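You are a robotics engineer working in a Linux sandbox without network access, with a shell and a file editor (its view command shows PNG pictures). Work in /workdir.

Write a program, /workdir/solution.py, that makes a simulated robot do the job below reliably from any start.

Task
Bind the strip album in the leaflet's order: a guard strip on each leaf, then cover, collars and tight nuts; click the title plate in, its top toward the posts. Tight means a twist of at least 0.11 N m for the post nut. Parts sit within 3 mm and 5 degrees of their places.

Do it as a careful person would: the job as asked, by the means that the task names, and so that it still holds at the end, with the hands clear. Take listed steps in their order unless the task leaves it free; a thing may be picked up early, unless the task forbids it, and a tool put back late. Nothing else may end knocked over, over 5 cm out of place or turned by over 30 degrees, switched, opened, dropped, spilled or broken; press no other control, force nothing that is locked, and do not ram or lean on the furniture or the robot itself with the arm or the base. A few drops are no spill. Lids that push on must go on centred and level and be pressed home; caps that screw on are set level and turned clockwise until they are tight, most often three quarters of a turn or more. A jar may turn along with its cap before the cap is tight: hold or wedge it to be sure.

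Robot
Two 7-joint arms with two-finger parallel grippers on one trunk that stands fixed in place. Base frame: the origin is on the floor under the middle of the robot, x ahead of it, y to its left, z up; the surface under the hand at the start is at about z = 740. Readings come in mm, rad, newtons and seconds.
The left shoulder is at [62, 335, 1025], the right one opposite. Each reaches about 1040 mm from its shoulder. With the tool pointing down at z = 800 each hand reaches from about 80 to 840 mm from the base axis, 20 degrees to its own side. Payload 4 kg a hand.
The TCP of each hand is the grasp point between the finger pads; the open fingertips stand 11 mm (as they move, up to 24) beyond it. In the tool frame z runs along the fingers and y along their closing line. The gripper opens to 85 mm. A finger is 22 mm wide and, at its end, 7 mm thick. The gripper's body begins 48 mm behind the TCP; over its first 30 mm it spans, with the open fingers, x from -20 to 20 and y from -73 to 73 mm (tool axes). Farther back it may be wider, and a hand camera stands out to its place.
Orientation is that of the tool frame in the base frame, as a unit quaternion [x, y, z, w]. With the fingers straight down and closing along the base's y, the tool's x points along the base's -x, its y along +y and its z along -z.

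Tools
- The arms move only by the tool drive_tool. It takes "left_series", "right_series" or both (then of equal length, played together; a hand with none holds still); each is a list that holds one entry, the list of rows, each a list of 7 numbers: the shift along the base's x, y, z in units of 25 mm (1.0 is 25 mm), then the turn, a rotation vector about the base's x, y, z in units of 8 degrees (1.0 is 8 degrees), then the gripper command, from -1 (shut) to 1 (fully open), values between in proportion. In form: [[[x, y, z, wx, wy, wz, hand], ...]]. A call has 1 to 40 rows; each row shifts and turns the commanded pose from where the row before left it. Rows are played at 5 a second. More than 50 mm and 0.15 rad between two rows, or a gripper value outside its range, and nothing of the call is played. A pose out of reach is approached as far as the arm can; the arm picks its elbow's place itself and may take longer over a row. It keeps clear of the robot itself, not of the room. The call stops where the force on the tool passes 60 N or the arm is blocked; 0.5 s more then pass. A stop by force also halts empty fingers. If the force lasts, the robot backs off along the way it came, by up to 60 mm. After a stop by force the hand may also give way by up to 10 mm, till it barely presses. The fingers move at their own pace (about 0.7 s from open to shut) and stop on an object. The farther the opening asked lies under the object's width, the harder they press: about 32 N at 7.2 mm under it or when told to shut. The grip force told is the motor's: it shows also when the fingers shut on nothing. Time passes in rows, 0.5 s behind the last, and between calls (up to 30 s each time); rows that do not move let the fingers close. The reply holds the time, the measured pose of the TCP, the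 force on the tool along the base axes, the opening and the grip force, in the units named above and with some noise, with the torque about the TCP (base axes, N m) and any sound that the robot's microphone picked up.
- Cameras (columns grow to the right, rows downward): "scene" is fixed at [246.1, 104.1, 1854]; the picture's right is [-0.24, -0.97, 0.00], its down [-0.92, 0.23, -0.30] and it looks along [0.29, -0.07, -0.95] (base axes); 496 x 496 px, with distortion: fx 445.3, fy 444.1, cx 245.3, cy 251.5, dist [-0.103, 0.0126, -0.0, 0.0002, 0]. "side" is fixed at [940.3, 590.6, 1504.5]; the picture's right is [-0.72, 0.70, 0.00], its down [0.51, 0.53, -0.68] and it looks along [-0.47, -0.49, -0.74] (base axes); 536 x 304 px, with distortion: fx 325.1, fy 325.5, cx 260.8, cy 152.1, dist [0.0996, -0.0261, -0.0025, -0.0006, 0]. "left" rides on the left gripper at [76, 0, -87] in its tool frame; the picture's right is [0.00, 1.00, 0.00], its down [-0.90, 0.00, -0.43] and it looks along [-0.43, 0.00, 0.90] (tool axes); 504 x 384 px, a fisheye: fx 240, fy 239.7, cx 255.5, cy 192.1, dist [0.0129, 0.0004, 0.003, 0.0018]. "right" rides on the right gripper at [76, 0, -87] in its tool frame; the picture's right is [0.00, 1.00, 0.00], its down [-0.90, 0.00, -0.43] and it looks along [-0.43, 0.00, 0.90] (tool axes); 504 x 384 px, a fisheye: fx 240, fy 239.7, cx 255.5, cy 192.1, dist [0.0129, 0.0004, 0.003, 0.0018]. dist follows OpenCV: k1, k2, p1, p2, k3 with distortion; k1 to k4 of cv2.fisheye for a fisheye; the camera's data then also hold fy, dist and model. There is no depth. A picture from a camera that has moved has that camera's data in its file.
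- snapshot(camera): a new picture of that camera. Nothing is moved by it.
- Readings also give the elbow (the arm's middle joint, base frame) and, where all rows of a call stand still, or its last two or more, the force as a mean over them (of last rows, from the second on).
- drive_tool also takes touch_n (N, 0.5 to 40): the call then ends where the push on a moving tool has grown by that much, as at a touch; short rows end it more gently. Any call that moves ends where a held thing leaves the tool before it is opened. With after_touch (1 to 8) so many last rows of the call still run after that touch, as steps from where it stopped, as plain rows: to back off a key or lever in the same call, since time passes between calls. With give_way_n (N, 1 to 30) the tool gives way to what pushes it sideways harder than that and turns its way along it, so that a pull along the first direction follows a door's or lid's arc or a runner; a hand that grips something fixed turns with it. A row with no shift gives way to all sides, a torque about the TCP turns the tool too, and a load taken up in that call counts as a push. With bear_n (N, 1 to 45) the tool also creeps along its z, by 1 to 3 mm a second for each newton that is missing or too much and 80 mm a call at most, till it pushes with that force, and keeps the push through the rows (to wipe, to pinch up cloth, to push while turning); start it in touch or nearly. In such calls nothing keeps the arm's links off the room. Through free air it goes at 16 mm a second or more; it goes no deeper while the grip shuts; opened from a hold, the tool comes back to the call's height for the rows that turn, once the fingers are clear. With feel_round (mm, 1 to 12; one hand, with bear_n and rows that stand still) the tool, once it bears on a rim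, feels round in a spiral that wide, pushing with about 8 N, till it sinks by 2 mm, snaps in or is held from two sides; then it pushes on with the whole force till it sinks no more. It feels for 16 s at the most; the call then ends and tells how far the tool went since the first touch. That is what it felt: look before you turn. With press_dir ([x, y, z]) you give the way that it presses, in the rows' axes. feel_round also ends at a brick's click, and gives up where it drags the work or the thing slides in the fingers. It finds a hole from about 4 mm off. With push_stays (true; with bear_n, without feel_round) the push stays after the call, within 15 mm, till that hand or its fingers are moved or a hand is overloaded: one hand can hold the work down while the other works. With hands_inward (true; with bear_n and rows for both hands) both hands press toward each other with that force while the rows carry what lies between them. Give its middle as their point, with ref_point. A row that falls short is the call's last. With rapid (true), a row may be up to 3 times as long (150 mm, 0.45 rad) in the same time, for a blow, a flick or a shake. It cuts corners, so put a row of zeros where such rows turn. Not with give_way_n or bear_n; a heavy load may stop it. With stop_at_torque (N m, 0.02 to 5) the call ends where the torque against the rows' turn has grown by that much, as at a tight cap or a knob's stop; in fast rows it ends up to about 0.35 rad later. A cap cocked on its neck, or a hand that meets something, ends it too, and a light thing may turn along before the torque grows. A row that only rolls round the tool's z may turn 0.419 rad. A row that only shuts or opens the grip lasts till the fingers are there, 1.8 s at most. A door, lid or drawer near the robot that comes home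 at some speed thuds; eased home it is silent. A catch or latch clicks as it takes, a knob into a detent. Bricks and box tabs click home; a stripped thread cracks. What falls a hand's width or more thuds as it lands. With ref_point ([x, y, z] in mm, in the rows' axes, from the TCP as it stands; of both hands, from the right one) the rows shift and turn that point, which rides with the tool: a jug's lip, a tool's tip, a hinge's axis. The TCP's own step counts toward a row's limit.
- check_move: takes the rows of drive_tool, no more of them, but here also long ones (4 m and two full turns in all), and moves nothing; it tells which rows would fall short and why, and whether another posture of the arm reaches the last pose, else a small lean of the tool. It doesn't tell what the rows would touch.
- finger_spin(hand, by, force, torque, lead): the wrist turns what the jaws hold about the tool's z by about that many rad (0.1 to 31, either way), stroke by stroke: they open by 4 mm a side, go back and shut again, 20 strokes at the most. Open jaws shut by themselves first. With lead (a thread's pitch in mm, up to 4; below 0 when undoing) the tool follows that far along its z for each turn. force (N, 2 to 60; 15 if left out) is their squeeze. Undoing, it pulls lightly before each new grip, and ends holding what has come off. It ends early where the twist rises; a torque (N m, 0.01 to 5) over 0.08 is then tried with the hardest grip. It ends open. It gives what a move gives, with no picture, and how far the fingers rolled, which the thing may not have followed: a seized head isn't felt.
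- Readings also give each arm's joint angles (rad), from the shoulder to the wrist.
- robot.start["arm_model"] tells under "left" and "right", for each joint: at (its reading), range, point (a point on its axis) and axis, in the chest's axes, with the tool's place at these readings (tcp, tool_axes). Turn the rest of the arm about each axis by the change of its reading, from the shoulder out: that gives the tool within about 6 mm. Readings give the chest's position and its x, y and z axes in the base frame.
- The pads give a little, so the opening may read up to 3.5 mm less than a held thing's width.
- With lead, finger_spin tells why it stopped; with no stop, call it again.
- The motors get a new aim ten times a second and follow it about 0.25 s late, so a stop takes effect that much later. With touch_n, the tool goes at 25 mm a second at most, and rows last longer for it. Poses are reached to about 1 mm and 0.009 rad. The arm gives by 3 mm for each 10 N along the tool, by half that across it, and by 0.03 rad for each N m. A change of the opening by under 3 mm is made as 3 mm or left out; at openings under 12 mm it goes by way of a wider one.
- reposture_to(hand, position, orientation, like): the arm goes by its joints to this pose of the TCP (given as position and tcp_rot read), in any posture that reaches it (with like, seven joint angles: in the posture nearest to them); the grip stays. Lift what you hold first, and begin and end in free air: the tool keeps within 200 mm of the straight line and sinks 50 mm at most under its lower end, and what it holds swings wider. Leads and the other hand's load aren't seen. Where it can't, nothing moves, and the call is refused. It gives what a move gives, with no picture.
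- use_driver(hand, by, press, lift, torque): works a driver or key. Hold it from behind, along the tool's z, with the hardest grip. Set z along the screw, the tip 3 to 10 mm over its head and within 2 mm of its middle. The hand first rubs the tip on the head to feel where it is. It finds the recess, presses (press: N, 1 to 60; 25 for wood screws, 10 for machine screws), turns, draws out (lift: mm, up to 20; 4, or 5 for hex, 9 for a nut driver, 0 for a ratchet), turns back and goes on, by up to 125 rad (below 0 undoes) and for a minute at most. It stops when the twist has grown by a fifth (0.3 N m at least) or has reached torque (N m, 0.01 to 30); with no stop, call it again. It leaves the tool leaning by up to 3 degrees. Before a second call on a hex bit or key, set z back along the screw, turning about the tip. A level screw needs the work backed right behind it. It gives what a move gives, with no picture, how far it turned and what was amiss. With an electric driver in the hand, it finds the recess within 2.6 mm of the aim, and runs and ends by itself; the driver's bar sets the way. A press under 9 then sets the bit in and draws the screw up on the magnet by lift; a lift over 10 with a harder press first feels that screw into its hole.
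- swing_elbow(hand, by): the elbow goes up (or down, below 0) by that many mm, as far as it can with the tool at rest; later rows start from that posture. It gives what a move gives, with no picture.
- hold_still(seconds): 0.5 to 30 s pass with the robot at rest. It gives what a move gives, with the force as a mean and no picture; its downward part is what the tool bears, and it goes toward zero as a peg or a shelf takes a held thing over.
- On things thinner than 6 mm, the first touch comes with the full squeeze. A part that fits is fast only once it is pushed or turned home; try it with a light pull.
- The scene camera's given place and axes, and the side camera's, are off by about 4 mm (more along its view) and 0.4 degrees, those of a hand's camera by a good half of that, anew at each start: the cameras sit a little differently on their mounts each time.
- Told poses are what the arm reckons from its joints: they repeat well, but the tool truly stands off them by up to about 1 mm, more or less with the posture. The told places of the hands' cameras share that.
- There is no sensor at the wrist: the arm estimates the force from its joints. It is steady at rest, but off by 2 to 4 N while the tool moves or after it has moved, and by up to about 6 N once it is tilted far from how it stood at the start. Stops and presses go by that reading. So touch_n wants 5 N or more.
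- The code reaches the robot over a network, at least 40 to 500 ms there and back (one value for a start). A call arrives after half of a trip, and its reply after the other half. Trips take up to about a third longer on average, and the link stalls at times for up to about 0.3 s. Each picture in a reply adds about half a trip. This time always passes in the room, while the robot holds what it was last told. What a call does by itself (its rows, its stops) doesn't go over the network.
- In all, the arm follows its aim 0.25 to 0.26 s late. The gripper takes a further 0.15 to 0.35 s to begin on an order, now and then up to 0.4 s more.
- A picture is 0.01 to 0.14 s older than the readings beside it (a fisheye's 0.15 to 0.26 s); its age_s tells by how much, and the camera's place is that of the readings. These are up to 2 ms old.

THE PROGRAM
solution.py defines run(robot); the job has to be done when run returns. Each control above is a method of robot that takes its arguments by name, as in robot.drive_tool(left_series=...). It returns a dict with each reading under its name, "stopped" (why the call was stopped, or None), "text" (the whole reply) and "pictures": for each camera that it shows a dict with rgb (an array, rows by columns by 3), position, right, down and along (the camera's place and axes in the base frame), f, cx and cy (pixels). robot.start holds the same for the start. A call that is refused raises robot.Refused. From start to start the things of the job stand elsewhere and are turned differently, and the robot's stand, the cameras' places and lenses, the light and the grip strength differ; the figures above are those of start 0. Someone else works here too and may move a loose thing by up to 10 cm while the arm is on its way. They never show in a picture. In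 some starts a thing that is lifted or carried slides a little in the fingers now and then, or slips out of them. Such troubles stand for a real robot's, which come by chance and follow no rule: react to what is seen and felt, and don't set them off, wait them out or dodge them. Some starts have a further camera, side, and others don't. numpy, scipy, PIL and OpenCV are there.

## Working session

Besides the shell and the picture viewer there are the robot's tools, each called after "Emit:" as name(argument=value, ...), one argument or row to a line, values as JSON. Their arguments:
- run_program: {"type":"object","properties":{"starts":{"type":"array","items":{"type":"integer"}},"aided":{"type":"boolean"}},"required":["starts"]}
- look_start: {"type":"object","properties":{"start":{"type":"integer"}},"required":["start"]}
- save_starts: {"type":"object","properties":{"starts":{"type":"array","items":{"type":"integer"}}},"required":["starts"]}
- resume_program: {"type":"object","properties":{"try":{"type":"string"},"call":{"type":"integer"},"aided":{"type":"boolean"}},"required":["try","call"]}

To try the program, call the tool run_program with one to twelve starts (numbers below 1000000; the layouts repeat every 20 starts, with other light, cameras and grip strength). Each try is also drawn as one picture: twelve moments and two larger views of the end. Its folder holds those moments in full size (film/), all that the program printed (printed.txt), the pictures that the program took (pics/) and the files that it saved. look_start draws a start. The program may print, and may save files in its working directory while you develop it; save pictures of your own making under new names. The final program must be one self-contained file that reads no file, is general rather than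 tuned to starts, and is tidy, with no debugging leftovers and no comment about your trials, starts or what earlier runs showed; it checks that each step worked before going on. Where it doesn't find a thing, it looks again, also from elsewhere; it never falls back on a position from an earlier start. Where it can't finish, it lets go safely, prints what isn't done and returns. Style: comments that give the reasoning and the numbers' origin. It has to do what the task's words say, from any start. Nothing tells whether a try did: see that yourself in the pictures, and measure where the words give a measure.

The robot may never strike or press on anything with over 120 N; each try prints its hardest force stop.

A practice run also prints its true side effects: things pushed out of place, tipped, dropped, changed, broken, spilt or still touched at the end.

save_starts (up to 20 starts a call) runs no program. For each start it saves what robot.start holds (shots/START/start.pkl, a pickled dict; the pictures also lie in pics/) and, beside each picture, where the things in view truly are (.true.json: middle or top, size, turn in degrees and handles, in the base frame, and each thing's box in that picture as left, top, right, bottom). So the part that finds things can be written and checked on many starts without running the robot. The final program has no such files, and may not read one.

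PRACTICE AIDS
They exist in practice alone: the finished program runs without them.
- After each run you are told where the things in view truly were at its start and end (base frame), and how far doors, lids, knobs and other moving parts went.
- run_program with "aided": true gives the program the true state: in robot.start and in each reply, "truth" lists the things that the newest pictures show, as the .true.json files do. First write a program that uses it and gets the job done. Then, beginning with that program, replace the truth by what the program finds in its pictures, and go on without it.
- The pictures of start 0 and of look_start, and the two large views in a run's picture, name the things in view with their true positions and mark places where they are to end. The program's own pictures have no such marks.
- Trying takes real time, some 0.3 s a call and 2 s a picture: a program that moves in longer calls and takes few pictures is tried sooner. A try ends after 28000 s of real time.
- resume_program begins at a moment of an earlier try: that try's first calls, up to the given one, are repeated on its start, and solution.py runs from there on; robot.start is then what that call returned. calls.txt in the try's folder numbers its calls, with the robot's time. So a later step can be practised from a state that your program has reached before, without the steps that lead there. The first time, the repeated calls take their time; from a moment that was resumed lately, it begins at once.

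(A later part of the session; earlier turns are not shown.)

```bash
cd /workdir && cat src/d_sight.py src/e_arm.py src/f_album.py
```

```text
# ---------------------------------------------------------------- finding things from afar

def sight(views, contour, turns, tone, where, half, most, taken=(), step=2.5):
    """The places outside the taken boxes where at least two views show a contour, the best first.
    Each comes with its score and with the pose that each view gives it. The fixed camera may be
    30 mm off, and all its pictures count as one view."""
    half = np.round(np.array(half) / step) * step
    scores, turned = (np.array(a) for a in zip(*(score_map(v, contour, where, half, turns, step, tone) for v in views)))
    fixed = np.array([v.hand is None for v in views])
    slack = np.where(fixed, 30.0, 5.0)
    near = np.array([cv2.dilate(s, np.ones((2 * int(d / step) + 1,) * 2)) for s, d in zip(scores, slack)])
    second = np.sort([*near[~fixed], near[fixed].max(0, initial=0)], 0)[-2]
    trusted = scores * np.where(fixed, 0.7, 1.0)[:, None, None]
    total = (second + trusted.max(0)) / 2
    turn = np.take_along_axis(turned, trusted.argmax(0)[None], 0)[0]
    points = plane(where, half, step)
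    for box, size in taken:
        total[outside(points, box, size[:2]) < 4] = 0
    finds = []
    for _ in range(most):
        score, found = peak(total, turn, where, step)
        off = outside(points, found, (0, 0))
        seen = [(v, *peak(s * (off <= d), t, where, step)) for v, s, t, d in zip(views, scores, turned, slack)]
        finds.append((score, found, [(v, p) for v, s, p in seen if s > 0.75 * score]))
        size = 2 * np.abs(contour[:, :2]).max(0)
        total[outside(points, found, size) < max(size.min() / 2 - 2, 9)] = 0
    return finds


WOOD = (0.19, -0.3)


def mismatch(kind, sightings):
    """How far a thing's chroma is from that of a kind. The wood around it gives the camera's cast, and
    only the half of its face without gloss counts. In sunlight the strong colours are cut off at 255,
    so the expected ones are too; where two are, the view hardly counts."""
    errors, weights = [0.3], [1e-3]
    for view, where in sightings:
        face = view.plan(where @ pose(z=kind.height - 1), 0.46 * np.array(kind.size[:2]) - 3, 2)[0].reshape(-1, 3)
        face = np.median(face[np.argsort(chroma(*face.T) @ kind.colour)[len(face) // 2:]], 0)
        around, wood = view.plan(at_height(where, TABLE), (200, 200), 6)
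        red, green, blue = np.moveaxis(around, 2, 0)
        wood &= (blue <= green) & (green <= red + 5) & (green > 0.7 * red) & (blue > 0.5 * green) & (red < 245)
        warmth, coolth = kind.colour + (np.median(chroma(*around[wood].T), 0) if wood.sum() > 100 else WOOD)
        ratios = np.exp([warmth, 0, coolth])
        expected = np.minimum((face[ratios.argmin()] + 8) * ratios / ratios.min() - 8, 255)
        errors.append(np.linalg.norm(chroma(*face) - chroma(*expected)))
        weights.append(0.1 if np.median(face) > 240 else 1.0)
    return np.average(errors, 0, weights)


def find(kind, views, where, half, most, taken):
    """Likely poses of parts of a kind, the best first, each with a merit from its outline and colour.
    A matt part's chroma varies by 0.1 with the light, that of the dark or shiny ones by more."""
    step = 4.0 if kind.width > 50 else 2.5
    leeway = 0.25 if kind.tone is brass else 0.15 if kind in (BOARD, COVER) else 0.1
    rated = [(score - max(0.0, mismatch(kind, seen) - leeway), found) for tone in kind.tones for score, found, seen
             in sight(views, kind.contour, kind.turns(90, step), tone, where, half, most + 3, taken, step)]
    finds = []
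    for merit, found in sorted(rated, key=lambda item: -item[0]):
        if all(outside(found[:3, 3], better, kind.size[:2]) > 0.6 * kind.width for _, better in finds):
            finds.append((merit, found))
    return finds[:most]


def tint(view, leaf):
    """The saturation and hue of the half of a leaf's face that is without print. Sunlight pales
    orange and yellow from a saturation of 0.68 and lifts their hue toward 60; this is undone."""
    face = view.plan(leaf @ pose(z=5), (66, 24), 2)[0].reshape(-1, 3)
    face = np.median(face[np.argsort(face.min(1) / (face.max(1) + 1))[:len(face) // 2]], 0)
    hue, saturation, _ = cv2.cvtColor(face[None, None], cv2.COLOR_RGB2HSV)[0, 0]
    return saturation, hue * np.sqrt(min(1.0, saturation / 0.68)) if hue < 70 else hue


def find_leaves(kinds, views, where, half, taken):
    """Leaves as pairs of kind and pose. One in the sun may be as pale as the wood, so they are told
    by their outline and print, which two views must bear out. The colours are then dealt out among
    them, each leaf's hue coming from the view in which it is the least washed out."""
    model, leaves, hues = kinds[0], [], []
    finds = [found for tone in [kind.tone for kind in kinds] + [white] for found in sight(
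        views, model.contour, model.turns(90, 4), tone, where, half, 8 if tone is white else 3, taken, 4)]
    for _, rough, seen in sorted(finds, key=lambda found: -found[0]):
        if all(outside(rough[:3, 3], leaf, model.size[:2]) > 0 for leaf in leaves):
            fits = [(view, match(view, model, [p, p @ FLIP], [4, 4, 3, 2, 2, 3])) for view, p in seen]
            tints = [tint(view, found.pose) for view, found in fits if found.support > FOUND]
            if len(tints) >= 2:
                leaves.append(rough)
                hues.append(max(tints)[1])
                note("  leaf", fmt(rough), sorted(round(float(f.support), 2) for _, f in fits)[-2], np.round(max(tints), 2))  # DEV
    errors = np.abs(wrap(np.subtract.outer([HUES[kind] for kind in kinds], hues)))
    return [(kinds[i], leaves[j]) for i, j in zip(*linear_sum_assignment(np.minimum(errors, 40) ** 2)) if errors[i, j] < 35]


# The leaflet is an A3 sheet that leans back by 35 degrees. Its frame is at the middle of its
# foot, with x pointing behind it; SHEET is the frame of its face, with y up the slope.
SHEET = pose(yaw=-90) @ twist([0, 0, 0, 55, 0, 0])


def find_leaflet(views):
    """Of all long edges on the table, the one with a slope above it that shows the leaflet's last drawing:
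    the album from above, at full size, 118 mm right of the sheet's middle and 46 up."""
    def by_drawing(foot):
        score, drawing, _ = sight(views, rectangle(75, -30, 30, 5), [0], dark, foot @ SHEET @ pose(118, 46), (400, 8), 1, step=4)[0]
        return score, foot @ pose(0, (inv(foot) @ drawing)[1, 3] + 118)

    edge = segment((0, -212, 1), (0, 212, 1), (-1, 0, 0))
    feet = [foot for tone in (paper, None) for _, foot, _ in sight(
        views, edge, np.arange(-36, 37, 1.5), tone, pose(720, 0, TABLE), (220, 240), 12, step=4)]
    _, rough = max(map(by_drawing, feet), key=lambda found: found[0])
    return sight(views, edge, np.arange(-6, 7, 1.5), paper, rough, (32, 4), 1, step=4)[0][1]


# ---------------------------------------------------------------- measuring from close up
# A model on its part has a support of 0.7 to 1; turned end for end, or on another thing, it has less.
FOUND, CERTAIN = 0.68, 0.87


def match(view, kind, guesses, sigma, edges=None):
    """The best fit from several guesses; the later ones are left out once a fit is certain."""
    best, shadings = None, [view.toned(tone) for tone in {PLATE: [brass], NUT: [brass, gleam]}.get(kind, [])] + [view]
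    for guess in guesses:
        for shaded in shadings:
            found = fit([shaded], edges or kind.edges, guess, sigma, (5, 4, 3, 2, 1.5))
            if best is None or found.support > best.support + 0.04:
                best = found
            if best.support > CERTAIN:
                return best
    return best


def on_level(view, kind, where, z):
    """Where a part would have to lie on another level to show at the same place in a view."""
    eye, middle = view.pose[:3, 3], apply(where, kind.height / 2 * UP)
    x, y, _ = eye + (middle - eye) * (z + kind.height / 2 - eye[2]) / (middle[2] - eye[2])
    return pose(x, y, z, yaw_of(where))


def measure(view, kind, guess, levels=(), lies_flat=False):
    """A part within 30 mm and 12 degrees of a guess, at the guess's height or on one of the levels.
    Only a long part's size tells its height and tilt, unless it is known to lie flat; where these
    are within their noise of a level, it is taken to lie flat there."""
    def guesses():
        yield guess if kind.long else levelled(guess)
        for z, tone in itertools.product(heights, kind.tones):
            flat = levelled(guess, z)
            _, rough = peak(*score_map(view, kind.contour, flat, (30, 30), kind.turns(12, 1.5), 1.5, tone), flat, 1.5)
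            yield rough
            if kind.long:
                yield rough @ FLIP

    heights = [guess[2, 3]] + [z for z in levels if abs(z - guess[2, 3]) > 2]
    in_plane = [3, 3, 0.3, 0, 0, 0 if kind.round else 3]
    found = match(view, kind, guesses(), [4, 4, 5, 4, 4, 4] if kind.long and not lies_flat else in_plane)
    note("  measure", kind.name, fmt(found.pose), round(found.support, 2), found.count)  # DEV
    z = min(levels or heights, key=lambda level: abs(level - found.pose[2, 3]))
    if kind.long and abs(z - found.pose[2, 3]) < 2.9 and np.abs(found.pose[2, :2] * kind.size[:2]).max() < 6:
        found.pose = match(view, kind, [on_level(view, kind, found.pose, z)], in_plane).pose
    return found


def measure_leaning(view, kind, guess, levels):
    """A long part within 50 mm and 24 degrees of a guess that leans on something or hangs on the posts, with
    its low edge among some levels. A face seen edge on would fit any line, so it has to be turned toward the camera."""
    def shows_face(where):
        eye = apply(inv(where), view.pose[:3, 3])
        return eye[2] > 0.4 * np.linalg.norm(eye)

    finds, leans = [], [(roll, 0) for roll in (-60, -42, -22, 0, 22, 42, 60)] + [(0, -18), (0, 18)]
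    for lean, z in itertools.product(leans, np.arange(min(levels), max(levels) + 5, 10)):
        slope = levelled(guess) @ twist([0, 0, 0, *lean, 0])
        slope = at_height(slope, z + kind.dip(slope))
        if shows_face(slope):
            finds.append(peak(*score_map(view, kind.contour, slope, (50, 50), kind.turns(24, 2.5), 2.5, kind.tone), slope, 2.5))
    roughs = [rough for _, rough in sorted(finds, key=lambda found: -found[0])[:14]] + [guess]
    found = match(view, kind, (rough @ turn for rough in roughs for turn in (pose(), FLIP)), [6, 6, 10, 10, 8, 5])
    note("  leaning", kind.name, fmt(found.pose), round(found.support, 2), found.count)  # DEV
    return found if found.support > 0.78 and shows_face(found.pose) else Fit(guess, 0.0, 0)


def shows_hole(view, nut):
    """Whether a nut is upside down. Its hole is at least a third darker than any point of a ring
    around it; the sheen of its dome has no such spot."""
    face = cv2.GaussianBlur(view.plan(nut @ pose(z=10), (9, 9), 0.5)[0][..., :2].mean(2), (0, 0), 1.5)
    around = cv2.erode(face, cv2.circle(np.zeros((19, 19), np.uint8), (9, 9), 9, 1))
    return (face < 0.83 * around)[12:-12, 12:-12].any()


# The main strokes of the title "COIL STRIPS" on the plate's face, as x0, y0, x1, y1.
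TITLE = [(x, -2, x, 2) for x in (-22, -16.6, -13, -10.6, -7.7, 3.7, 7.6, 10, 12.8, 15.7)] + [
    (-7.7, -2.2, -5, -2.2), (-2, 1, 0.6, -1), (2, 2.2, 5.5, 2.2), (17.8, 0.5, 17.8, 2), (19.6, 1, 22.2, -1)]


def uprightness(view, plate):
    """By how much better the title reads with its top toward the plate's y than the other way.
    The letters show darker or brighter than the brass, with what it mirrors, so each quarter
    of the title is matched in the shading that suits it."""
    def detail(image):
        return cv2.GaussianBlur(image, (0, 0), 1) - cv2.GaussianBlur(image, (0, 0), sigmaX=6, sigmaY=1)

    def likeness(template):
        quarters = [[cv2.matchTemplate(image[:, x:x + 73], template[:, x:x + 48], cv2.TM_CCOEFF_NORMED)
                     for image in shadings] for x in range(0, 192, 48)]
        return np.max(quarters, 1).mean(0).max()

    title = np.zeros((28, 192), np.float32)
    for stroke in (4 * np.array(TITLE) + (96, 14, 96, 14)).round().astype(int).tolist():
        cv2.line(title, tuple(stroke[:2]), tuple(stroke[2:]), 1, 3)
    title = detail(cv2.GaussianBlur(title, (0, 0), 1.2))
    green, yellow = (v.plan(plate @ pose(z=PLATE.height), (27, 6.5), 0.25)[0][..., 1] for v in (view, view.toned(brass)))
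    shadings = [detail(green), detail(-green), detail(-yellow)]
    return likeness(title) - likeness(cv2.flip(title, -1))


# ---------------------------------------------------------------- the arms

# With the TCP at this height the fingertips pass 15 mm above a nut on its post.
CLEAR = 850.0
# The wrist's centre lies 309.5 behind the TCP. The elbow's stops keep it between 237 and 736
# from the shoulder; a little is left spare.
WRIST, SPAN = 309.5, (241.0, 733.0)


class Trouble(Exception):
    """A step did not work out."""


class OutOfReach(Trouble):
    """No hand can get at a place."""


class Arm:
    """One arm. Its poses are those of the hand: the TCP with z up, the camera on its -x side
    and the fingers closing along its y. load is the kind of part it holds, held that part's
    pose in the hand, and width its width between the pads."""

    def __init__(self, robot, name):
        self.robot, self.name = robot, name
        self.side = 1 if name == "left" else -1
        self.shoulder = np.array([62.0, 335.0 * self.side, 1025.0])
        self.load, self.held, self.width, self.heard = None, pose(), 0.0, ""
        self.read(robot.start)
        self.aim, self.order = self.pose, self.gap
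        self.mount = inv(self.pose) @ View(robot.start["pictures"][name]).pose

    def read(self, reply):
        tool = np.eye(4)
        tool[:3, :3] = Rotation.from_quat(reply[self.name + "_tcp_rot"]).as_matrix()
        tool[:3, 3] = reply[self.name + "_position"]
        self.pose = tool @ DOWN
        self.gap = reply[self.name + "_finger_gap"]
        self.joints = reply[self.name + "_joint angles"]
        self.wrist = -self.side * np.degrees(self.joints[6])
        self.stopped = reply.get("stopped") or ""
        self.heard += str(reply.get("heard") or "")

    def look(self):
        """The camera's place is derived from the hand's reading: its told place wanders 1 mm against that."""
        picture = self.robot.snapshot(camera=self.name)["pictures"][self.name]
        return View(picture).ride(self.pose, self.mount, self.gap)

    def untwist_shoulder(self):
        """A shoulder that is wound half round reaches the same poses only as far as its stop. With the
        upper arm upright, as it is when parked, it unwinds while the hand stays nearly still."""
        if self.joints[1] < 0 or abs(self.joints[2]) > 1.5:
            tool = self.pose @ DOWN
            with suppress(self.robot.Refused):
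                self.read(self.robot.reposture_to(
                    hand=self.name, position=tool[:3, 3].tolist(), like=[-0.65, 0.1, 0.0, 2.1, 0.0, 1.0, 0.65],
                    orientation=Rotation.from_matrix(tool[:3, :3]).as_quat().tolist()))
            note("untwisted", self.name, self.joints, six(inv(self.aim) @ self.pose))  # DEV
            self.aim = self.pose

    def safe_height(self):
        """A load is carried no higher than it takes for its lowest corner to pass 10 mm above the posts."""
        if not self.load:
            return CLEAR
        part = self.pose @ self.held
        hang = self.pose[2, 3] - part[2, 3] + self.load.dip(part)
        return TABLE + POST_TOP + 10 + max(reach(self.gap), hang)

    def easy_yaw(self, where):
        """The wrist is in the middle of its range when the camera is on the side away from the shoulder."""
        x, y, _ = where[:3, 3] - self.shoulder
        return np.degrees(np.arctan2(y, x)) - 180.0

    def winding(self, where):
        return wrap(yaw_of(where) - self.easy_yaw(where))

    def strain(self, where):
        return abs(self.winding(where))

    def _extension(self, where):
        """The level way from the shoulder to the wrist, its length, and the limits of that length."""
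        way = apply(where, WRIST * UP) - self.shoulder
        return way[:2], np.hypot(*way[:2]), np.sqrt(np.maximum(np.square(SPAN) - way[2] ** 2, 0))

    def margin(self, where):
        """How far a pose lies inside the arm's reach, which is taken to end 150 across the middle."""
        _, length, (near, far) = self._extension(where)
        return min(length - near, far - length, self.side * where[1, 3] + 150)

    def _state(self, where):
        """Place, yaw, pitch and roll. Yaw is counted from the wrist's middle, so no turn crosses its stop."""
        yaw, pitch, roll = Rotation.from_matrix(where[:3, :3]).as_euler("ZYX", degrees=True)
        easy = self.easy_yaw(where)
        return np.r_[where[:3, 3], easy + wrap(yaw - easy), pitch, roll]

    def _path(self, targets, step):
        """Poses along straight lines through the targets, each drawn into reach. They are at most
        step mm and 8 degrees apart, or 23 degrees where the hand only rolls."""
        state = self._state(self.aim)
        wound = self.easy_yaw(self.aim) + self.wrist
        state[3] = wound + wrap(state[3] - wound)
        for target in targets:
            goal = self._state(target)
            change = goal - state
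            rolls = np.abs(np.delete(change, 3)).max() < 1e-6 and tilt_of(target) < 0.01
            count = int(max(np.linalg.norm(change[:3]) / step, np.linalg.norm(change[3:]) / (23.1 if rolls else 8))) + 1
            for between in np.linspace(state, goal, count + 1)[1:]:
                where = twist([*between[:3], *Rotation.from_euler("ZYX", between[3:], True).as_rotvec(degrees=True)])
                way, length, limits = self._extension(where)
                yield pose(*way * (np.clip(length, *limits) / length - 1)) @ where
            state = goal

    def push(self, *targets, step=5.0, **options):
        """A move in which the hand may bear on something. Rows add to the commanded pose, which is
        not told, so aim keeps count of it; after a stop it is about where the hand is."""
        grip, rows = float(np.clip(self.order / 42.5 - 1, -1, 1)), []
        for where in list(self._path(targets, step)):
            row = np.r_[(where - self.aim)[:3, 3] / 25, untwist(where @ inv(self.aim))[3:] / 8]
            pieces = int(np.linalg.norm(row[:3]) / 1.95) + 1
            rows += [(row / pieces).round(7).tolist() + [grip]] * pieces
            self.aim = where
        rows += [[0.0] * 6 + [grip]] * (1 if targets else 2)
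        for first in range(0, len(rows), 40):
            try:
                self.read(self.robot.drive_tool(**{self.name + "_series": [rows[first:first + 40]]}, **options))
            except self.robot.Refused as refusal:
                self.stopped = f"refused: {refusal}"
            if self.stopped:
                self.aim = self.pose
                break
        # The pads give by up to 3.5 mm; fingers that close by more have lost their part.
        if self.load and self.gap < self.width - 5:
            raise Trouble(f"the {self.load.name} is not in the fingers")
        if self.stopped and "as much as was asked" not in self.stopped:
            raise Trouble(f"the {self.name} arm {self.stopped}")

    def go(self, *targets, step=40.0):
        """A move through free air. The hand settles up to 0.5 mm off the commanded pose, so one
        reading corrects the count of that pose only in part, unless it is far off."""
        for tolerance in (1.5, 3.0):
            self.push(*targets, step=step)
            off = untwist(inv(self.aim) @ self.pose)
            error = max(np.linalg.norm(off[:3]), np.linalg.norm(off[3:]))
            if error < tolerance:
                self.aim = self.aim @ twist(0.35 * off)
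                return
            note("  astray", self.name, off.round(1))  # DEV
            if error > 12:
                # More than the count can be off: something holds the hand back, so the push is taken off.
                self.push(self.pose)
                break
            self.aim, targets = self.pose, targets[-1:]
        self.aim = self.pose
        raise Trouble(f"the {self.name} arm fell short")

    def feel(self, target, force=8, step=4.0):
        """Goes toward a target till the hand touches something; tells how far above it the hand stays."""
        self.push(target, step=step, touch_n=force)
        note("  feel", self.name, six(inv(target) @ self.pose), bool(self.stopped))  # DEV
        return self.pose[2, 3] - target[2, 3]

    def wriggle(self, depth, radius):
        """Goes down in circles that widen and close again, so that a hole finds its post. The arm is
        soft, 1.2 N for each mm, so what stays caught is pressed only lightly."""
        s = np.linspace(0, 1, 21)[1:]
        circle = radius * np.sqrt(np.abs(np.sin(np.pi * s))) * np.exp(5j * np.pi * s)
        self.push(*(pose(c.real, c.imag, -z) @ self.aim for c, z in zip(circle, depth * s)))
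        note("  wriggle", six(inv(self.aim) @ self.pose))  # DEV

    def ease(self):
        """Takes the downward push off without lifting the hand. Free of it, the hand shows the commanded height."""
        self.push(at_height(self.aim, self.pose[2, 3]))
        self.aim = at_height(self.aim, self.pose[2, 3])

    def jaws(self, gap):
        self.order = gap
        self.push()

    def grip(self, kind, where, width):
        """Closes 8 mm under the width, for about 23 N. The pads centre and square a flat part."""
        self.load, self.held, self.width = kind, inv(self.pose) @ where, width
        self.jaws(width - 8)
        self.held = inv(self.pose) @ where
        self.held[1, 3] = self.held[1, 1] * (kind.width - width) / 2
        if tilt_of(self.held) < 2:
            self.held = pose(*self.held[:3, 3], 0 if kind.round else 180 * round(yaw_of(self.held) / 180))
        note("  grip", self.name, kind.name, self.gap, six(self.held))  # DEV
        if self.gap > width + 4:
            raise Trouble(f"the fingers did not close on the {kind.name}")

    def look_at_load(self):
        """Measures how the load sits in the hand, and gives the view. A long part can be followed if it
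        slides or swings between the pads. In a small one a slide down looks like a shift toward the
        camera, and is taken for one unless it is more than a grip can be off. The near wall of a
        brass part mirrors what is below it, so only its far edges count."""
        def far_edges(eye):
            edges = kind.edges(eye)
            return edges[facing(edges, eye) < 0.15]

        view, kind = self.look(), self.load
        expected = self.pose @ self.held
        if kind.long:
            slides = (twist([x, 0, z, 0, pitch, 0]) for pitch in (0, 6, -6, 12, -12) for x in (0, 5, -5) for z in (0, -4, -8))
            found = match(view, kind, (expected @ slide for slide in slides), [1.5, 1, 1.5, 1.5, 2, 1])
            sure = found.support > FOUND
        else:
            found = match(view, kind, (self.pose @ pose(x) @ self.held for x in (0, -2.5)), [1.5, 0.3, 0, 0, 0, 0],
                          far_edges if kind.tone is brass else None)
            shift = (inv(self.pose) @ found.pose - self.held)[0, 3]
            sure = found.support > (0.6 if kind is PLATE else 0.45) and abs(shift) < 4.5
            if shift < (-1.5 if kind.tone is brass else -0.8):
                ray = apply(self.held, kind.height / 2 * UP) - self.mount[:3, 3]
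                found.pose = expected @ pose(z=-shift * ray[2] / ray[0])
            elif shift > 0 and kind.tone is brass:
                # Glare blooms over the far edge by up to 3 mm, so here the grip tells the place better.
                found.pose = expected
        note("  load", six(inv(expected) @ found.pose), round(found.support, 2), self.gap)  # DEV
        if not sure:
            raise Trouble(f"the {kind.name} has shifted in the fingers")
        self.held, view.blockers = inv(self.pose) @ found.pose, [(found.pose, kind.size)]
        return view


# ---------------------------------------------------------------- the album

class Album:
    """The back board's pose, and the parts on it so far with their seats in its frame."""

    def __init__(self, where):
        self.pose, self.parts = where, [(BOARD, pose())]

    def top(self):
        return [(kind, seat) for kind, seat in self.parts if kind.long][-1]

    def height(self):
        kind, seat = self.top()
        return seat[2, 3] + kind.height

    def fittings(self):
        return [(self.pose @ seat, kind.size) for kind, seat in self.parts if not kind.long]

    def boxes(self):
        posts = [(self.pose @ pose(*post), (5, 5, POST_TOP)) for post in POSTS]
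        return [(self.pose, (*BOARD.size[:2], self.height()))] + posts + self.fittings()

    def track(self, view, top=None, by_posts=True):
        """Finds the album by its top layer, or by a new top, which has to prove to lie flat at its height.
        As a layer has 0.7 mm of play, the posts and the board's foot then refine the pose. Tells whether
        the album was found."""
        def fixed_edges(eye):
            foot = board_outline(eye)
            return np.vstack([foot[(facing(foot, eye) > 0) | (kind is BOARD)], post_edges(eye, seat[2, 3] + kind.height + 2)])

        kind, seat = top or self.top()
        view.blockers += self.fittings()
        layer = measure(view, kind, self.pose @ seat, lies_flat=top is None)
        if layer.support < FOUND or tilt_of(layer.pose) > 1 or abs(layer.pose[2, 3] - TABLE - seat[2, 3]) > 2.5:
            return False
        # A strip looks the same end for end.
        turned = kind is STRIP and abs(wrap(yaw_of(layer.pose) - yaw_of(self.pose))) > 90
        where = layer.pose @ (FLIP if turned else pose()) @ inv(seat)
        posts = fit([view], fixed_edges, where, [0.7, 0.7, 0.3, 0, 0, 0.5], (3, 2, 1.5))
        note("  track", six(inv(self.pose) @ where), "posts", six(inv(where) @ posts.pose), round(posts.support, 2), posts.count)  # DEV
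        # A new layer, or one far from where it was, counts only with the posts in it, or as the cover that is on.
        needed = 0.62 if apart(where, self.pose) > 5 else 0.45 if top else 0.0
        if posts.support < needed and (top or kind is not COVER):
            return False
        self.pose = levelled(posts.pose if by_posts and posts.support > 0.45 else where, TABLE)
        return True
```

```bash
cd /workdir && cat src/g_bench.py
```

```text
# ---------------------------------------------------------------- the table and the loose parts

# The fingers open by this much more than a part's width; the parts on a rack lie 30 mm apart.
OPEN = 10.0
# A grip: the hand's pose, the width between the pads, and the opening before they close.
Grip = namedtuple("Grip", "hand width gap")


def room_around(hand, gap, boxes):
    """The room between a hand and some boxes, up to 15 mm. The fingers, their links, the camera,
    the gripper's body and the wrist are taken as balls: x, y, z and radius."""
    tip, y = reach(gap), gap / 2
    finger = [(x, y + 3.5, 4 - tip, 4) for x in (-7.5, 0, 7.5)] + [(x, y + 5, 18 - tip, 6) for x in (-6, 6)]
    finger = np.array(finger + [(0, y + 8, 32 - tip, 12), (0, y + 24, 52 - tip, 18), (0, 53, 66, 22)])
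    balls = np.vstack([finger, finger * (1, -1, 1, 1), [(-80, 0, 95, 28), (0, 0, 100, 42), (0, 0, 160, 48), (0, 0, 230, 55)]])
    centres = apply(hand, balls[:, :3])
    return min([15.0] + [(outside(centres, *box) - balls[:, 3]).min() for box in boxes])


class Bench:
    """Knows where the loose parts lie and what stands in the way, and moves the arms among them."""

    def __init__(self, robot, wanted):
        self.robot, self.wanted = robot, Counter(wanted)
        self.arms = [Arm(robot, "right"), Arm(robot, "left")]
        self.leaflet = self.album = None
        self.lying, self.rails, self.bars, self.slots = [], [], [], []
        self.surveys, self.attempts = 0, []

    # -------- getting about

    def in_front(self, where):
        """A pose drawn back to 35 mm before the leaflet's foot, where a hand can turn with a leaf in it."""
        if self.leaflet is None:
            return where
        depth = max(0.0, apply(inv(self.leaflet), where[:3, 3])[0] + 35)
        return pose(*-depth * self.leaflet[:3, 0]) @ where

    def _cross(self, arm, target):
        """Up, across and down."""
        start, end = (at_height(t, max(arm.safe_height(), t[2, 3])) for t in (arm.aim, target))
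        near = apart(start, end) < 8 and abs(wrap(yaw_of(start) - yaw_of(end))) < 8
        way = [] if near else [start, self.in_front(start), self.in_front(end), end]
        arm.go(*way, target, step=30 if arm.load else 45)

    def park(self, arm):
        """Beside the trunk, out of the other arm's way and of the fixed camera's view."""
        place = pose(300, 520 * arm.side, 950, 180)
        if apart(arm.pose, place) > 10:
            self._cross(arm, place)
            arm.untwist_shoulder()

    def travel(self, arm, target, gap=None):
        for other in self.arms:
            if other is not arm:
                self.park(other)
        if gap is not None and gap != arm.order:
            if arm.aim[2, 3] < CLEAR - 5:
                arm.go(at_height(arm.aim, CLEAR))
            arm.order = gap
        self._cross(arm, target)
        if gap is not None and abs(arm.gap - gap) > 3:
            arm.jaws(gap)

    def nearest_arm(self, where):
        """The arm that is at work already, if it reaches there."""
        above = levelled(where, CLEAR)
        return min(self.arms, key=lambda arm: apart(arm.pose, where) + 100 * max(0.0, -arm.margin(above)))

    def view_of(self, where, height=CLEAR):
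        """A look from above a pose, along it, with the fingers out of the picture's middle."""
        arm, above = self.nearest_arm(where), levelled(where, height)
        turns = [t for t in (above, above @ FLIP) if arm.strain(t) < 150]
        self.travel(arm, min(turns, key=lambda t: abs(arm.winding(t) - arm.wrist)), gap=85)
        return arm.look()

    # -------- searching

    def known(self, kind):
        return [where for other, where in self.lying if other is kind]

    def forget(self, kind, where, within=20):
        self.lying = [(k, w) for k, w in self.lying if k is not kind or apart(w, where) > within]

    def leaflet_shade(self):
        """The leaflet and what it hides from the cameras. Its drawings show the very parts sought."""
        return self.leaflet @ pose(145), (300, 430)

    def survey(self):
        """Sweeps the table with both hands' cameras and notes where the parts still wanted lie.
        Gives the less likely places as well. Each survey looks from elsewhere than the one before."""
        x, z, yaw, stops = ((500, 1000, -90, (40, 220, 400)), (470, 980, 90, (100, 280, 460)),
                            (600, 980, -90, (0, 170, 340)))[self.surveys % 3]
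        self.surveys, views = self.surveys + 1, []
        for arm in self.arms:
            for y in stops:
                self.travel(arm, pose(x, y * arm.side, z, yaw * arm.side), gap=85)
                views.append(arm.look())
            self.park(arm)
        views.append(View(self.robot.snapshot(camera="scene")["pictures"]["scene"]))
        if self.leaflet is None:
            self.leaflet = find_leaflet(views)
            note("leaflet", fmt(self.leaflet))  # DEV
        # The large kinds come first, so that their prints are not taken for strips or collars.
        taken = [self.leaflet_shade()] + (self.album.boxes() if self.album else [])
        middle, half = pose(570, 0, TABLE), (330, 510)
        leaves = [kind for kind in LEAVES if self.wanted[kind]]
        self.lying, doubtful = leaves and find_leaves(leaves, views, middle @ pose(z=RAIL), half, taken), []
        for kind in (BOARD, COVER, STRIP, PLATE, COLLAR, NUT):
            if self.wanted[kind]:
                finds = find(kind, views, middle @ pose(z=kind.base), half, self.wanted[kind] + 2,
                             taken + [(where, other.size) for other, where in self.lying])
                for rank, (merit, where) in enumerate(finds):
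                    (self.lying if merit > 0.5 and rank < self.wanted[kind] else doubtful).append((kind, where))
                note("survey", kind.name, [(round(float(m), 2), fmt(w)) for m, w in finds])  # DEV
        # What is hard to reach is left till last, when there are emptied slots to set it down on.
        self.lying.sort(key=lambda part: all(arm.margin(levelled(part[1], TABLE + 30)) < 5 for arm in self.arms))
        return doubtful

    def note_racks(self):
        """The racks follow from the parts laid out on them: two rails under each, and a low
        cross bar under the outer side of a leaf that has no neighbour 86 mm further on."""
        self.slots = [where for kind, where in self.lying if kind.long]
        for kind, where in self.lying:
            for side in (1, -1) if kind.base else ():
                rail = where @ pose(side * (18 if kind in (COVER, PLATE) else 32))
                self.rails.append((levelled(rail, TABLE), (10, kind.width + 40, RAIL)))
                if kind in LEAVES and all(apart(where @ pose(0, side * 86), other) > 20 for _, other in self.lying):
                    self.bars.append(apply(where, (0, side * 27, 0)))

    def look_around(self, kind, spot):
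        """Places within 140 mm of a spot where a part may lie: on the table, on a rack or on the album."""
        arm, views = self.nearest_arm(spot), []
        above = pose(*spot[:2, 3], 940, arm.easy_yaw(spot))
        for offset in ((10, -70), (90, 0), (10, 70)):
            self.travel(arm, self.in_front(above @ pose(*offset)), gap=85)
            views.append(arm.look())
        taken = [(where, np.minimum(other.size, 30)) for other, where in self.lying if other is not kind]
        taken.append(self.leaflet_shade())
        areas = [(pose(*spot[:2, 3], TABLE + kind.base), (140, 140))]
        if self.album:
            taken += [] if kind.long else self.album.fittings()
            areas.append((self.album.pose @ pose(z=self.album.height()), (140, 140) if kind.long else (80, 35)))
        kinds = [other for other in LEAVES if other is kind or self.wanted[other]]
        leaves = [leaf for area in areas if kind in LEAVES for leaf in find_leaves(kinds, views, *area, taken)]
        finds = sorted((f for area in areas for f in find(kind, views, *area, 2, taken)), key=lambda f: -f[0])
        note("around", kind.name, [(round(float(m), 2), fmt(w)) for m, w in finds])  # DEV
        return [where for other, where in leaves if other is kind] or [where for merit, where in finds[:3] if merit > 0.4]

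    def guesses(self, kind):
        """Where a part may lie: where it was last seen, near there, anywhere on the table, or on the album."""
        for last_seen in self.known(kind)[:1]:
            yield last_seen
            yield from self.look_around(kind, last_seen)
        self.survey()
        yield from self.known(kind)
        if self.album:
            yield from self.look_around(kind, self.album.pose)
        doubtful = self.survey()
        yield from self.known(kind) + [where for other, where in doubtful if other is kind]

    def levels(self, kind, where):
        """The heights on which a part may rest at a place. One with holes may hang on the posts' shoulders."""
        beside = outside(where[:3, 3], self.album.pose, BOARD.size[:2]) if self.album else np.inf
        levels = [0, RAIL] if beside > 0 else []
        if beside < 20:
            levels += [self.album.height()] + ([] if kind in (PLATE, NUT) else [SHOULDER])
        return [TABLE + level for level in levels]

    # -------- picking up and setting down

    def obstacles(self):
        """Boxes of all that is known to stand on the table. The leaflet's has 10 mm to spare."""
        boxes = [(where, kind.size) for kind, where in self.lying] + self.rails
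        boxes.append((self.leaflet @ SHEET @ pose(0, 150, -15), (440, 310, 20)))
        return boxes + (self.album.boxes() if self.album else [])

    def hover(self, hand, gap, least):
        """The nearest pose, at least so far back from a grip, at which the hand is free."""
        boxes = [(box, size) for box, size in self.obstacles() if apart(box, hand) < 200]
        for back in itertools.count(least, 5):
            above = hand @ pose(z=back)
            if above[2, 3] >= CLEAR or room_around(above, gap, boxes) > 2:
                return above

    def fingertips(self, kind, where):
        """Where the middle between the fingertips goes in a part's frame, the width they hold, and their opening.
        They cannot catch a leaf's 2 mm hinge unless they reach below it; where they cannot, a leaf is taken by
        its body, with one fingertip on the hinge. A rack's cross bar juts 3 mm out from under its leaf; the
        hand goes to that side, and its inner finger pushes the leaf out over the bar."""
        if abs(where[2, 3] - TABLE - RAIL) < 2 and tilt_of(where) < 1 and not self.attempts:
            bars = [apply(inv(where), bar) for bar in self.bars if kind in LEAVES]
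            aside = sum(5.5 * np.sign(y) for x, y, _ in bars if abs(x) < 40 and 15 < abs(y) < 39)
            return (0, aside, kind.bite), kind.width, kind.width + OPEN + 2 * abs(aside)
        if kind in LEAVES and (self.attempts or where[2, 1] < 0.08):
            return (0, (BODY - kind.width) / 2, 0), BODY, BODY + OPEN
        return (0, 0, -2.5 if kind.long or self.attempts else kind.bite), kind.width, kind.width + OPEN

    def grips(self, kind, where, lean):
        """Grips across a part with a lean to any side, each with the bite that the table costs it.
        The fingers cope with a part that is rolled by 8 degrees against them, unless that lifts a hinge
        against a fingertip; the hand takes up the rest."""
        tips, width, gap = self.fingertips(kind, where)
        roll = np.degrees(np.arcsin(where[2, 1]))
        skew = np.clip(roll, -8, 8 if width == kind.width else 2)
        flat = levelled(where) @ twist([0, 0, 0, roll - skew, 0, 0]) @ pose(z=-abs(np.radians(skew)) * kind.width / 2)
        ways = np.radians(np.arange(0, 360, 45)) if lean else [0]
        for yaw, way in itertools.product(range(0, 360, 15 if kind.round else 180), ways):
            hand = flat @ pose(*tips, yaw) @ twist([0, 0, 0, lean * np.cos(way), lean * np.sin(way), 0])
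            # A leaning hand goes lower, to give its higher finger the full bite, till the open fingers meet the table.
            low_corner = hand[2, 3] - np.abs(hand[2, :2]) @ (11, gap / 2 + 7) + reach(width) - reach(gap)
            lift = max(-abs(flat[:3, 2] @ hand[:3, 1]) * width / 2, TABLE - 0.3 - low_corner)
            yield Grip(pose(z=lift) @ hand @ pose(z=reach(width)), width, gap), max(0.0, lift + min(0.0, tips[2]))

    def hidden(self, kind, where, camera):
        """The share of a part's outline that the album hides from a camera."""
        if self.album is None:
            return 0.0
        box, size = self.album.boxes()[0]
        return behind_box(apply(inv(box) @ where, kind.contour[:, POINT]), (inv(box) @ camera)[:3, 3], size, 0).mean()

    def plan_grip(self, kind, where, takers, goal):
        """The best arm and grip. It should leave 5 mm of room, let the camera see the part, spare the wrist
        here and at the goal, and differ from grips that failed. The hand leans, or takes a long part off
        its middle, only for reach or for room."""
        def oddness(shift, lean):
            return (12 + lean if lean else 0) + (7 + abs(shift) / 5 if shift else 0)

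        lowest = where[2, 3] - kind.dip(where) * (tilt_of(where) > 1)
        boxes = [(box, size) for box, size in self.obstacles() if apart(box, where) < 400
                 and (box[2, 3] + size[2] > lowest + 3) and (size != kind.size or apart(box, where) > 20)]
        shifts = (0, 20, -20, 40, -40, 58, -58) if kind.long else (0, 10, -10, 20, -20) if kind is PLATE else [0]
        options = []
        for shift, lean in sorted(itertools.product(shifts, (0, 3, 6, 9, 12, 16)), key=lambda way: oddness(*way)):
            if options and min(option[0] for option in options) < oddness(shift, lean):
                break
            for grip, lost_bite in self.grips(kind, where @ pose(shift), lean):
                hand = grip.hand
                arms = [arm for arm in self.arms if arm.margin(hand) > 1 and arm.strain(hand) < 155]
                if not arms:
                    continue
                repeats = sum(apart(old, hand) < 10 and abs(old[:3, 1] @ hand[:3, 1]) > 0.9 for old in self.attempts)
                room = room_around(hand, grip.gap, boxes)
                cost = oddness(shift, lean) + max(17 - 3 * room, 3 - room / 5) + 5 * lost_bite + 9 * repeats
                cost += 60 * self.hidden(kind, where, hand @ pose(z=40) @ arms[0].mount)
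                for arm in arms:
                    strain = max(arm.strain(hand), 0 if kind.round else arm.strain(goal @ inv(where) @ hand))
                    ease = (strain / 60) ** 2 - 0.005 * arm.side * where[1, 3] + (0 if arm in takers else 12)
                    there = apart(arm.pose, hand) < 45 and arm.pose[:3, 1] @ hand[:3, 1] > 0.99
                    options.append((cost + ease - there, arm, grip))
        if not options:
            raise OutOfReach
        note("  plan", *[(o[1].name, fmt(o[2].hand), six(inv(where) @ o[2].hand), round(float(o[0]), 1), o[2].gap) for o in [min(options, key=lambda o: o[0])]][0])  # DEV
        return min(options, key=lambda option: option[0])[1:]

    def title_lead(self, arm, plate):
        """How surely the title's top is toward the plate's y. It reads best from low down, with the
        camera above it: that gives a lead of 0.2 to 0.3. Further views bring other reflections."""
        near_album = apart(plate, self.album.pose) < 220
        tips = TABLE + (POST_TOP + 8 if near_album else RAIL + PLATE.height + 4)
        above = min((plate, plate @ FLIP), key=lambda t: abs(arm.winding(t) - arm.wrist))
        lead = 0.0
        for offset in ((50, 0), (25, 0), (40, 20), (40, -20)):
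            arm.go(levelled(above @ pose(*offset), tips + reach(arm.gap)))
            view = arm.look()
            lead += uprightness(view, match(view, PLATE, [plate], [2, 1, 0.3, 0, 0, 1]).pose)
            note("  title", round(float(lead), 2))  # DEV
            if abs(lead) > 0.17:
                break
        return lead

    def is_another(self, view, kind, where):
        """Whether a fit is on a part's like: on a leaf of another colour that is known to lie there, or
        on what sits on a post with a collar. A nut there may be screwed on, and would lift the album."""
        placed = [(other, self.album.pose @ seat) for other, seat in self.album.parts] if self.album else []
        if kind.round:
            on_post = on_level(view, kind, where, TABLE + (61 if kind is NUT else 51))
            return any(other is COLLAR and apart(place, on_post) < 8 for other, place in placed)
        if kind not in LEAVES:
            return False
        rivals = [other for other, place in self.lying + placed[-2:] if other in LEAVES and apart(place, where) < 25]
        hue = tint(view, where)[1]
        return min([kind] + rivals, key=lambda leaf: abs(wrap(hue - HUES[leaf]))) is not kind

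    def approach(self, kind, guess, takers, goal):
        """Brings a hand above a part, looking from aside and then from close above. The two looks agree
        only on the right level and if the part lies still. Gives the plan for the grip and the part's
        pose, or None if the part is not there."""
        def look_from(place, near):
            self.travel(arm, place, gap)
            view = arm.look()
            found = measure(view, kind, near, self.levels(kind, near))
            if kind.long and (found.support < FOUND or self.is_another(view, kind, found.pose)):
                found = measure_leaning(view, kind, near, self.levels(kind, near))
            self.forget(kind, near)
            # Glare may wipe out a third of a nut's outline.
            if found.support < (0.57 if kind is NUT else FOUND) or self.is_another(view, kind, found.pose):
                return view, None
            self.forget(kind, found.pose)
            self.lying.insert(0, (kind, found.pose))
            return view, found.pose

        for _ in range(3):
            arm, (hand, _, gap) = self.plan_grip(kind, guess, takers, goal)
            aside, first = look_from(self.in_front(at_height(hand @ pose(35), max(CLEAR, hand[2, 3] + 50))), guess)
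            if first is None:
                return None
            arm, (hand, _, gap) = self.plan_grip(kind, first, takers, goal)
            above, guess = look_from(self.hover(hand, gap, 40 - min(0, kind.bite)), first)
            if guess is None:
                return None
            if not kind.long:
                first, guess = min(((on_level(aside, kind, first, z), on_level(above, kind, guess, z))
                                    for z in self.levels(kind, guess)), key=lambda pair: apart(*pair))
            note("  agree", fmt(guess), round(apart(first, guess), 1))  # DEV
            if apart(first, guess) < 2 and (kind is STRIP or kind.round or first[:3, 0] @ guess[:3, 0] > 0.99):
                if kind is PLATE and self.title_lead(arm, guess) < 0:
                    guess = guess @ FLIP
                return (*self.plan_grip(kind, guess, takers, goal), guess)
        return None

    def pick(self, kind, takers, goal):
        """Finds a part, grips it and gives the arm. After two grips that failed, the part is drawn clear instead."""
        for guess in self.guesses(kind):
            with suppress(OutOfReach):
                plan = self.approach(kind, guess, takers, goal)
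                if plan:
                    break
            self.forget(kind, guess)
        else:
            raise Trouble(f"no {kind.name} is to be seen within reach")
        arm, (hand, width, gap), where = plan
        if len(self.attempts) % 3 == 2:
            self.drag_clear(arm, hand, kind, where)
            raise Trouble(f"the {kind.name} had to be drawn clear first")
        self.attempts.append(hand)
        self.travel(arm, self.hover(hand, gap, kind.height - kind.bite + 12), gap)
        # Fingers that land on something still hold the part if they cover about half of its side.
        if arm.feel(hand) > 1.5:
            if apply(inv(where) @ arm.pose, -reach(width) * UP)[2] > 0.55 * kind.height:
                raise Trouble(f"something is in the way of the {kind.name}")
            arm.ease()
        self.forget(kind, where)
        arm.grip(kind, where, width)
        self.attempts = []
        return arm

    def drag_clear(self, arm, hand, kind, where):
        """Draws a part that cannot be gripped toward free room, the shut fingertips bearing on its face with 8 N.
        They feel for it anew in each third of the way, as it may slide off what it leans on."""
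        self.forget(kind, where)
        flat = levelled(where, min(self.levels(kind, where)))
        ways = [pose(*length * (flat @ pose(yaw=yaw))[:3, 0]) for length in (14, 21, 28) for yaw in range(0, 360, 30)]
        paths = np.array([[way @ flat, way @ way @ flat, way @ way @ way @ flat] for way in ways])
        lack = (self.crowding(kind, paths.reshape(-1, 4, 4)) ** 4).mean(1).reshape(-1, 3) ** 0.5
        repeats = np.array([sum(apart(old, end) < 22 for old in self.attempts[2::3]) for end in paths[:, 2]])
        best = np.argmin(lack @ (1, 1, 2) + 0.3 * repeats + 0.02 * self.overhang(paths[:, 2]))
        note("  drag", six(inv(flat) @ paths[best, 2]), lack[best].round(2))  # DEV
        self.attempts.append(paths[best, 2])
        self.lying.insert(0, (kind, paths[best, 1]))
        press = where @ pose(0, 0, kind.height + reach(0), yaw_of(inv(where) @ hand))
        self.travel(arm, press @ pose(z=12), gap=0)
        for _ in range(3):
            arm.feel(at_height(arm.aim, TABLE + reach(0) - 5), force=6, step=2)
            arm.push(pose(z=-7) @ arm.aim, pose(z=-7) @ ways[best] @ arm.aim)
            arm.push(pose(z=2) @ arm.pose)

    def fetch(self, kind, takers, goal):
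        """Gets a part squarely into the hand of one of the takers. What can only be had askew, or by
        the other arm, is first set down at a better place."""
        def suits(spot):
            return apart(spot, arm.pose @ arm.held) > 30 and any(taker.margin(levelled(spot, CLEAR)) > 45 for taker in takers)

        for _ in range(3):
            arm = self.pick(kind, takers, goal)
            leeway = 25 if kind.long and arm.margin(levelled(goal @ inv(arm.held), CLEAR)) > 0 else 7
            if kind is NUT and shows_hole(arm.look(), arm.pose @ arm.held):
                self.turn_over(arm)
            elif arm in takers and tilt_of(arm.held) < 2 and abs(arm.held[0, 3]) < leeway:
                return arm
            else:
                self.set_down(arm, suits)
        raise Trouble(f"the {kind.name} cannot be gripped squarely")

    def turn_over(self, arm):
        """Rights a nut that fell on its dome. The table lets the hand pitch from -28 to 62 degrees, so this
        takes two quarter turns; between them the nut stands on its rim, fenced in by the open fingers.
        The hand pitches toward its shoulder over the middle of the table, which keeps the elbow up and in front."""
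        def hand(spot, pitch, height=11.0):
            return spot @ twist([0, 0, height, 0, pitch, 0]) @ pose(z=reach(NUT.width) - 2)

        def stances(spot):
            turned = [pose(*spot[:3, 3], arm.easy_yaw(spot) + yaw * arm.side) for yaw in (0, -25, 25, -45)]
            return [t for t in turned if abs(t[1, 3]) < 300 and all(
                arm.margin(end) > 20 and room_around(end, 26, boxes) > 8 for end in (hand(t, -28), hand(t, 62)))]

        boxes, pitches = self.obstacles(), np.linspace(-28, 62, 13)
        spot = stances(self.set_down(arm, stances))[0]
        self.travel(arm, hand(spot, 0, 25))
        for _ in range(2):
            arm.go(hand(spot, 30), hand(spot, 0), hand(spot, -28), hand(spot, -28, 7))
            arm.jaws(NUT.width - 8)
            note("  turn", arm.gap, arm.joints)  # DEV
            try:
                arm.go(*(hand(spot, pitch, 13) for pitch in pitches), hand(spot, 62))
                note("  turned", arm.gap, arm.joints)  # DEV
            finally:
                arm.jaws(26)
        arm.go(hand(spot, 62, 30), hand(spot, 0, 30))

    def stretch(self):
        """The corners of the area in which the racks stand; beyond it may be the table's edge."""
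        stands = np.array([box[:2, 3] for box, _ in self.rails])
        return stands.min(0), stands.max(0)

    def overhang(self, poses):
        places = poses[..., :2, 3]
        return np.linalg.norm(places - np.clip(places, *self.stretch()), axis=-1)

    def crowding(self, kind, spots):
        """For a part at each of some spots, and for each point of it: what share is lacking of the room
        that the fingers need around it, and beside tall things their links too."""
        face = plane(pose(), (kind.length / 2, kind.width / 2), min(kind.width / 2, 14.4)).reshape(-1, 3)
        points = face @ spots[:, :3, :3].transpose(0, 2, 1) + spots[:, None, :3, 3]
        points[..., 2] = TABLE + RAIL - 1
        lack = np.zeros(points.shape[:2])
        for box, size in self.obstacles():
            rise = box[2, 3] + size[2] - spots[:, 2, 3:]
            room = np.where(rise > 30, 65, 24 if kind.long else 30)
            lack = np.maximum(lack, (rise > 3) * (room - outside(points, box, size)) / room)
        return lack

    def free_spot(self, arm, suits):
        """The hand's pose for the nearest suitable place with room for its load: a rack's emptied slot for
        what belongs on one, else the table."""
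        kind, now = arm.load, arm.pose @ arm.held
        places = itertools.product(*(np.arange(low, high, 8) for low, high in zip(*self.stretch())))
        spots = np.array([pose(x, y, TABLE, yaw_of(now)) for x, y in places] + (self.slots if kind.long else []))
        cost = (np.hypot(*(spots - now)[:, :2, 3].T) + 900 * self.crowding(kind, spots).max(1)
                + 30 * np.abs(spots[:, 2, 3] - TABLE - kind.base))
        for spot in spots[np.argsort(cost)]:
            for hand in sorted((spot @ inv(arm.held), spot @ FLIP @ inv(arm.held)), key=lambda t: -t[:3, 1] @ arm.pose[:3, 1]):
                if arm.margin(hand) > 5 and arm.strain(hand) < 155 and suits(spot):
                    return hand
        raise Trouble(f"there is no place for the {kind.name}")

    def set_down(self, arm, suits=lambda spot: True):
        """Puts the load on a free spot, and gives that spot."""
        hand = self.free_spot(arm, suits)
        note("set down", arm.load.name, fmt(hand))  # DEV
        self.travel(arm, at_height(hand, arm.safe_height()))
        self.lower(arm, hand)
        return hand @ arm.held

    def lower(self, arm, hand):
        arm.feel(hand, force=6, step=3)
        self.release(arm)

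    def release(self, arm):
        """Lets go, and notes the place for the next search."""
        kind, arm.load = arm.load, None
        self.lying.insert(0, (kind, arm.pose @ arm.held))
        arm.jaws(arm.width + OPEN)

    def recover(self):
        """Empties the hands after a failed step. What is still held is set down, and then the answer is
        yes; what is not will be sought below where the hand last had it."""
        for arm in self.arms:
            kind = arm.load
            if kind and -5 < arm.gap - arm.width < 4:
                self.set_down(arm)
                return True
            if kind:
                self.release(arm)
                lost = self.lying[0][1]
                self.lying[0] = kind, levelled(lost, min(self.levels(kind, lost), key=lambda z: abs(z - TABLE - kind.base)))
        return False
```

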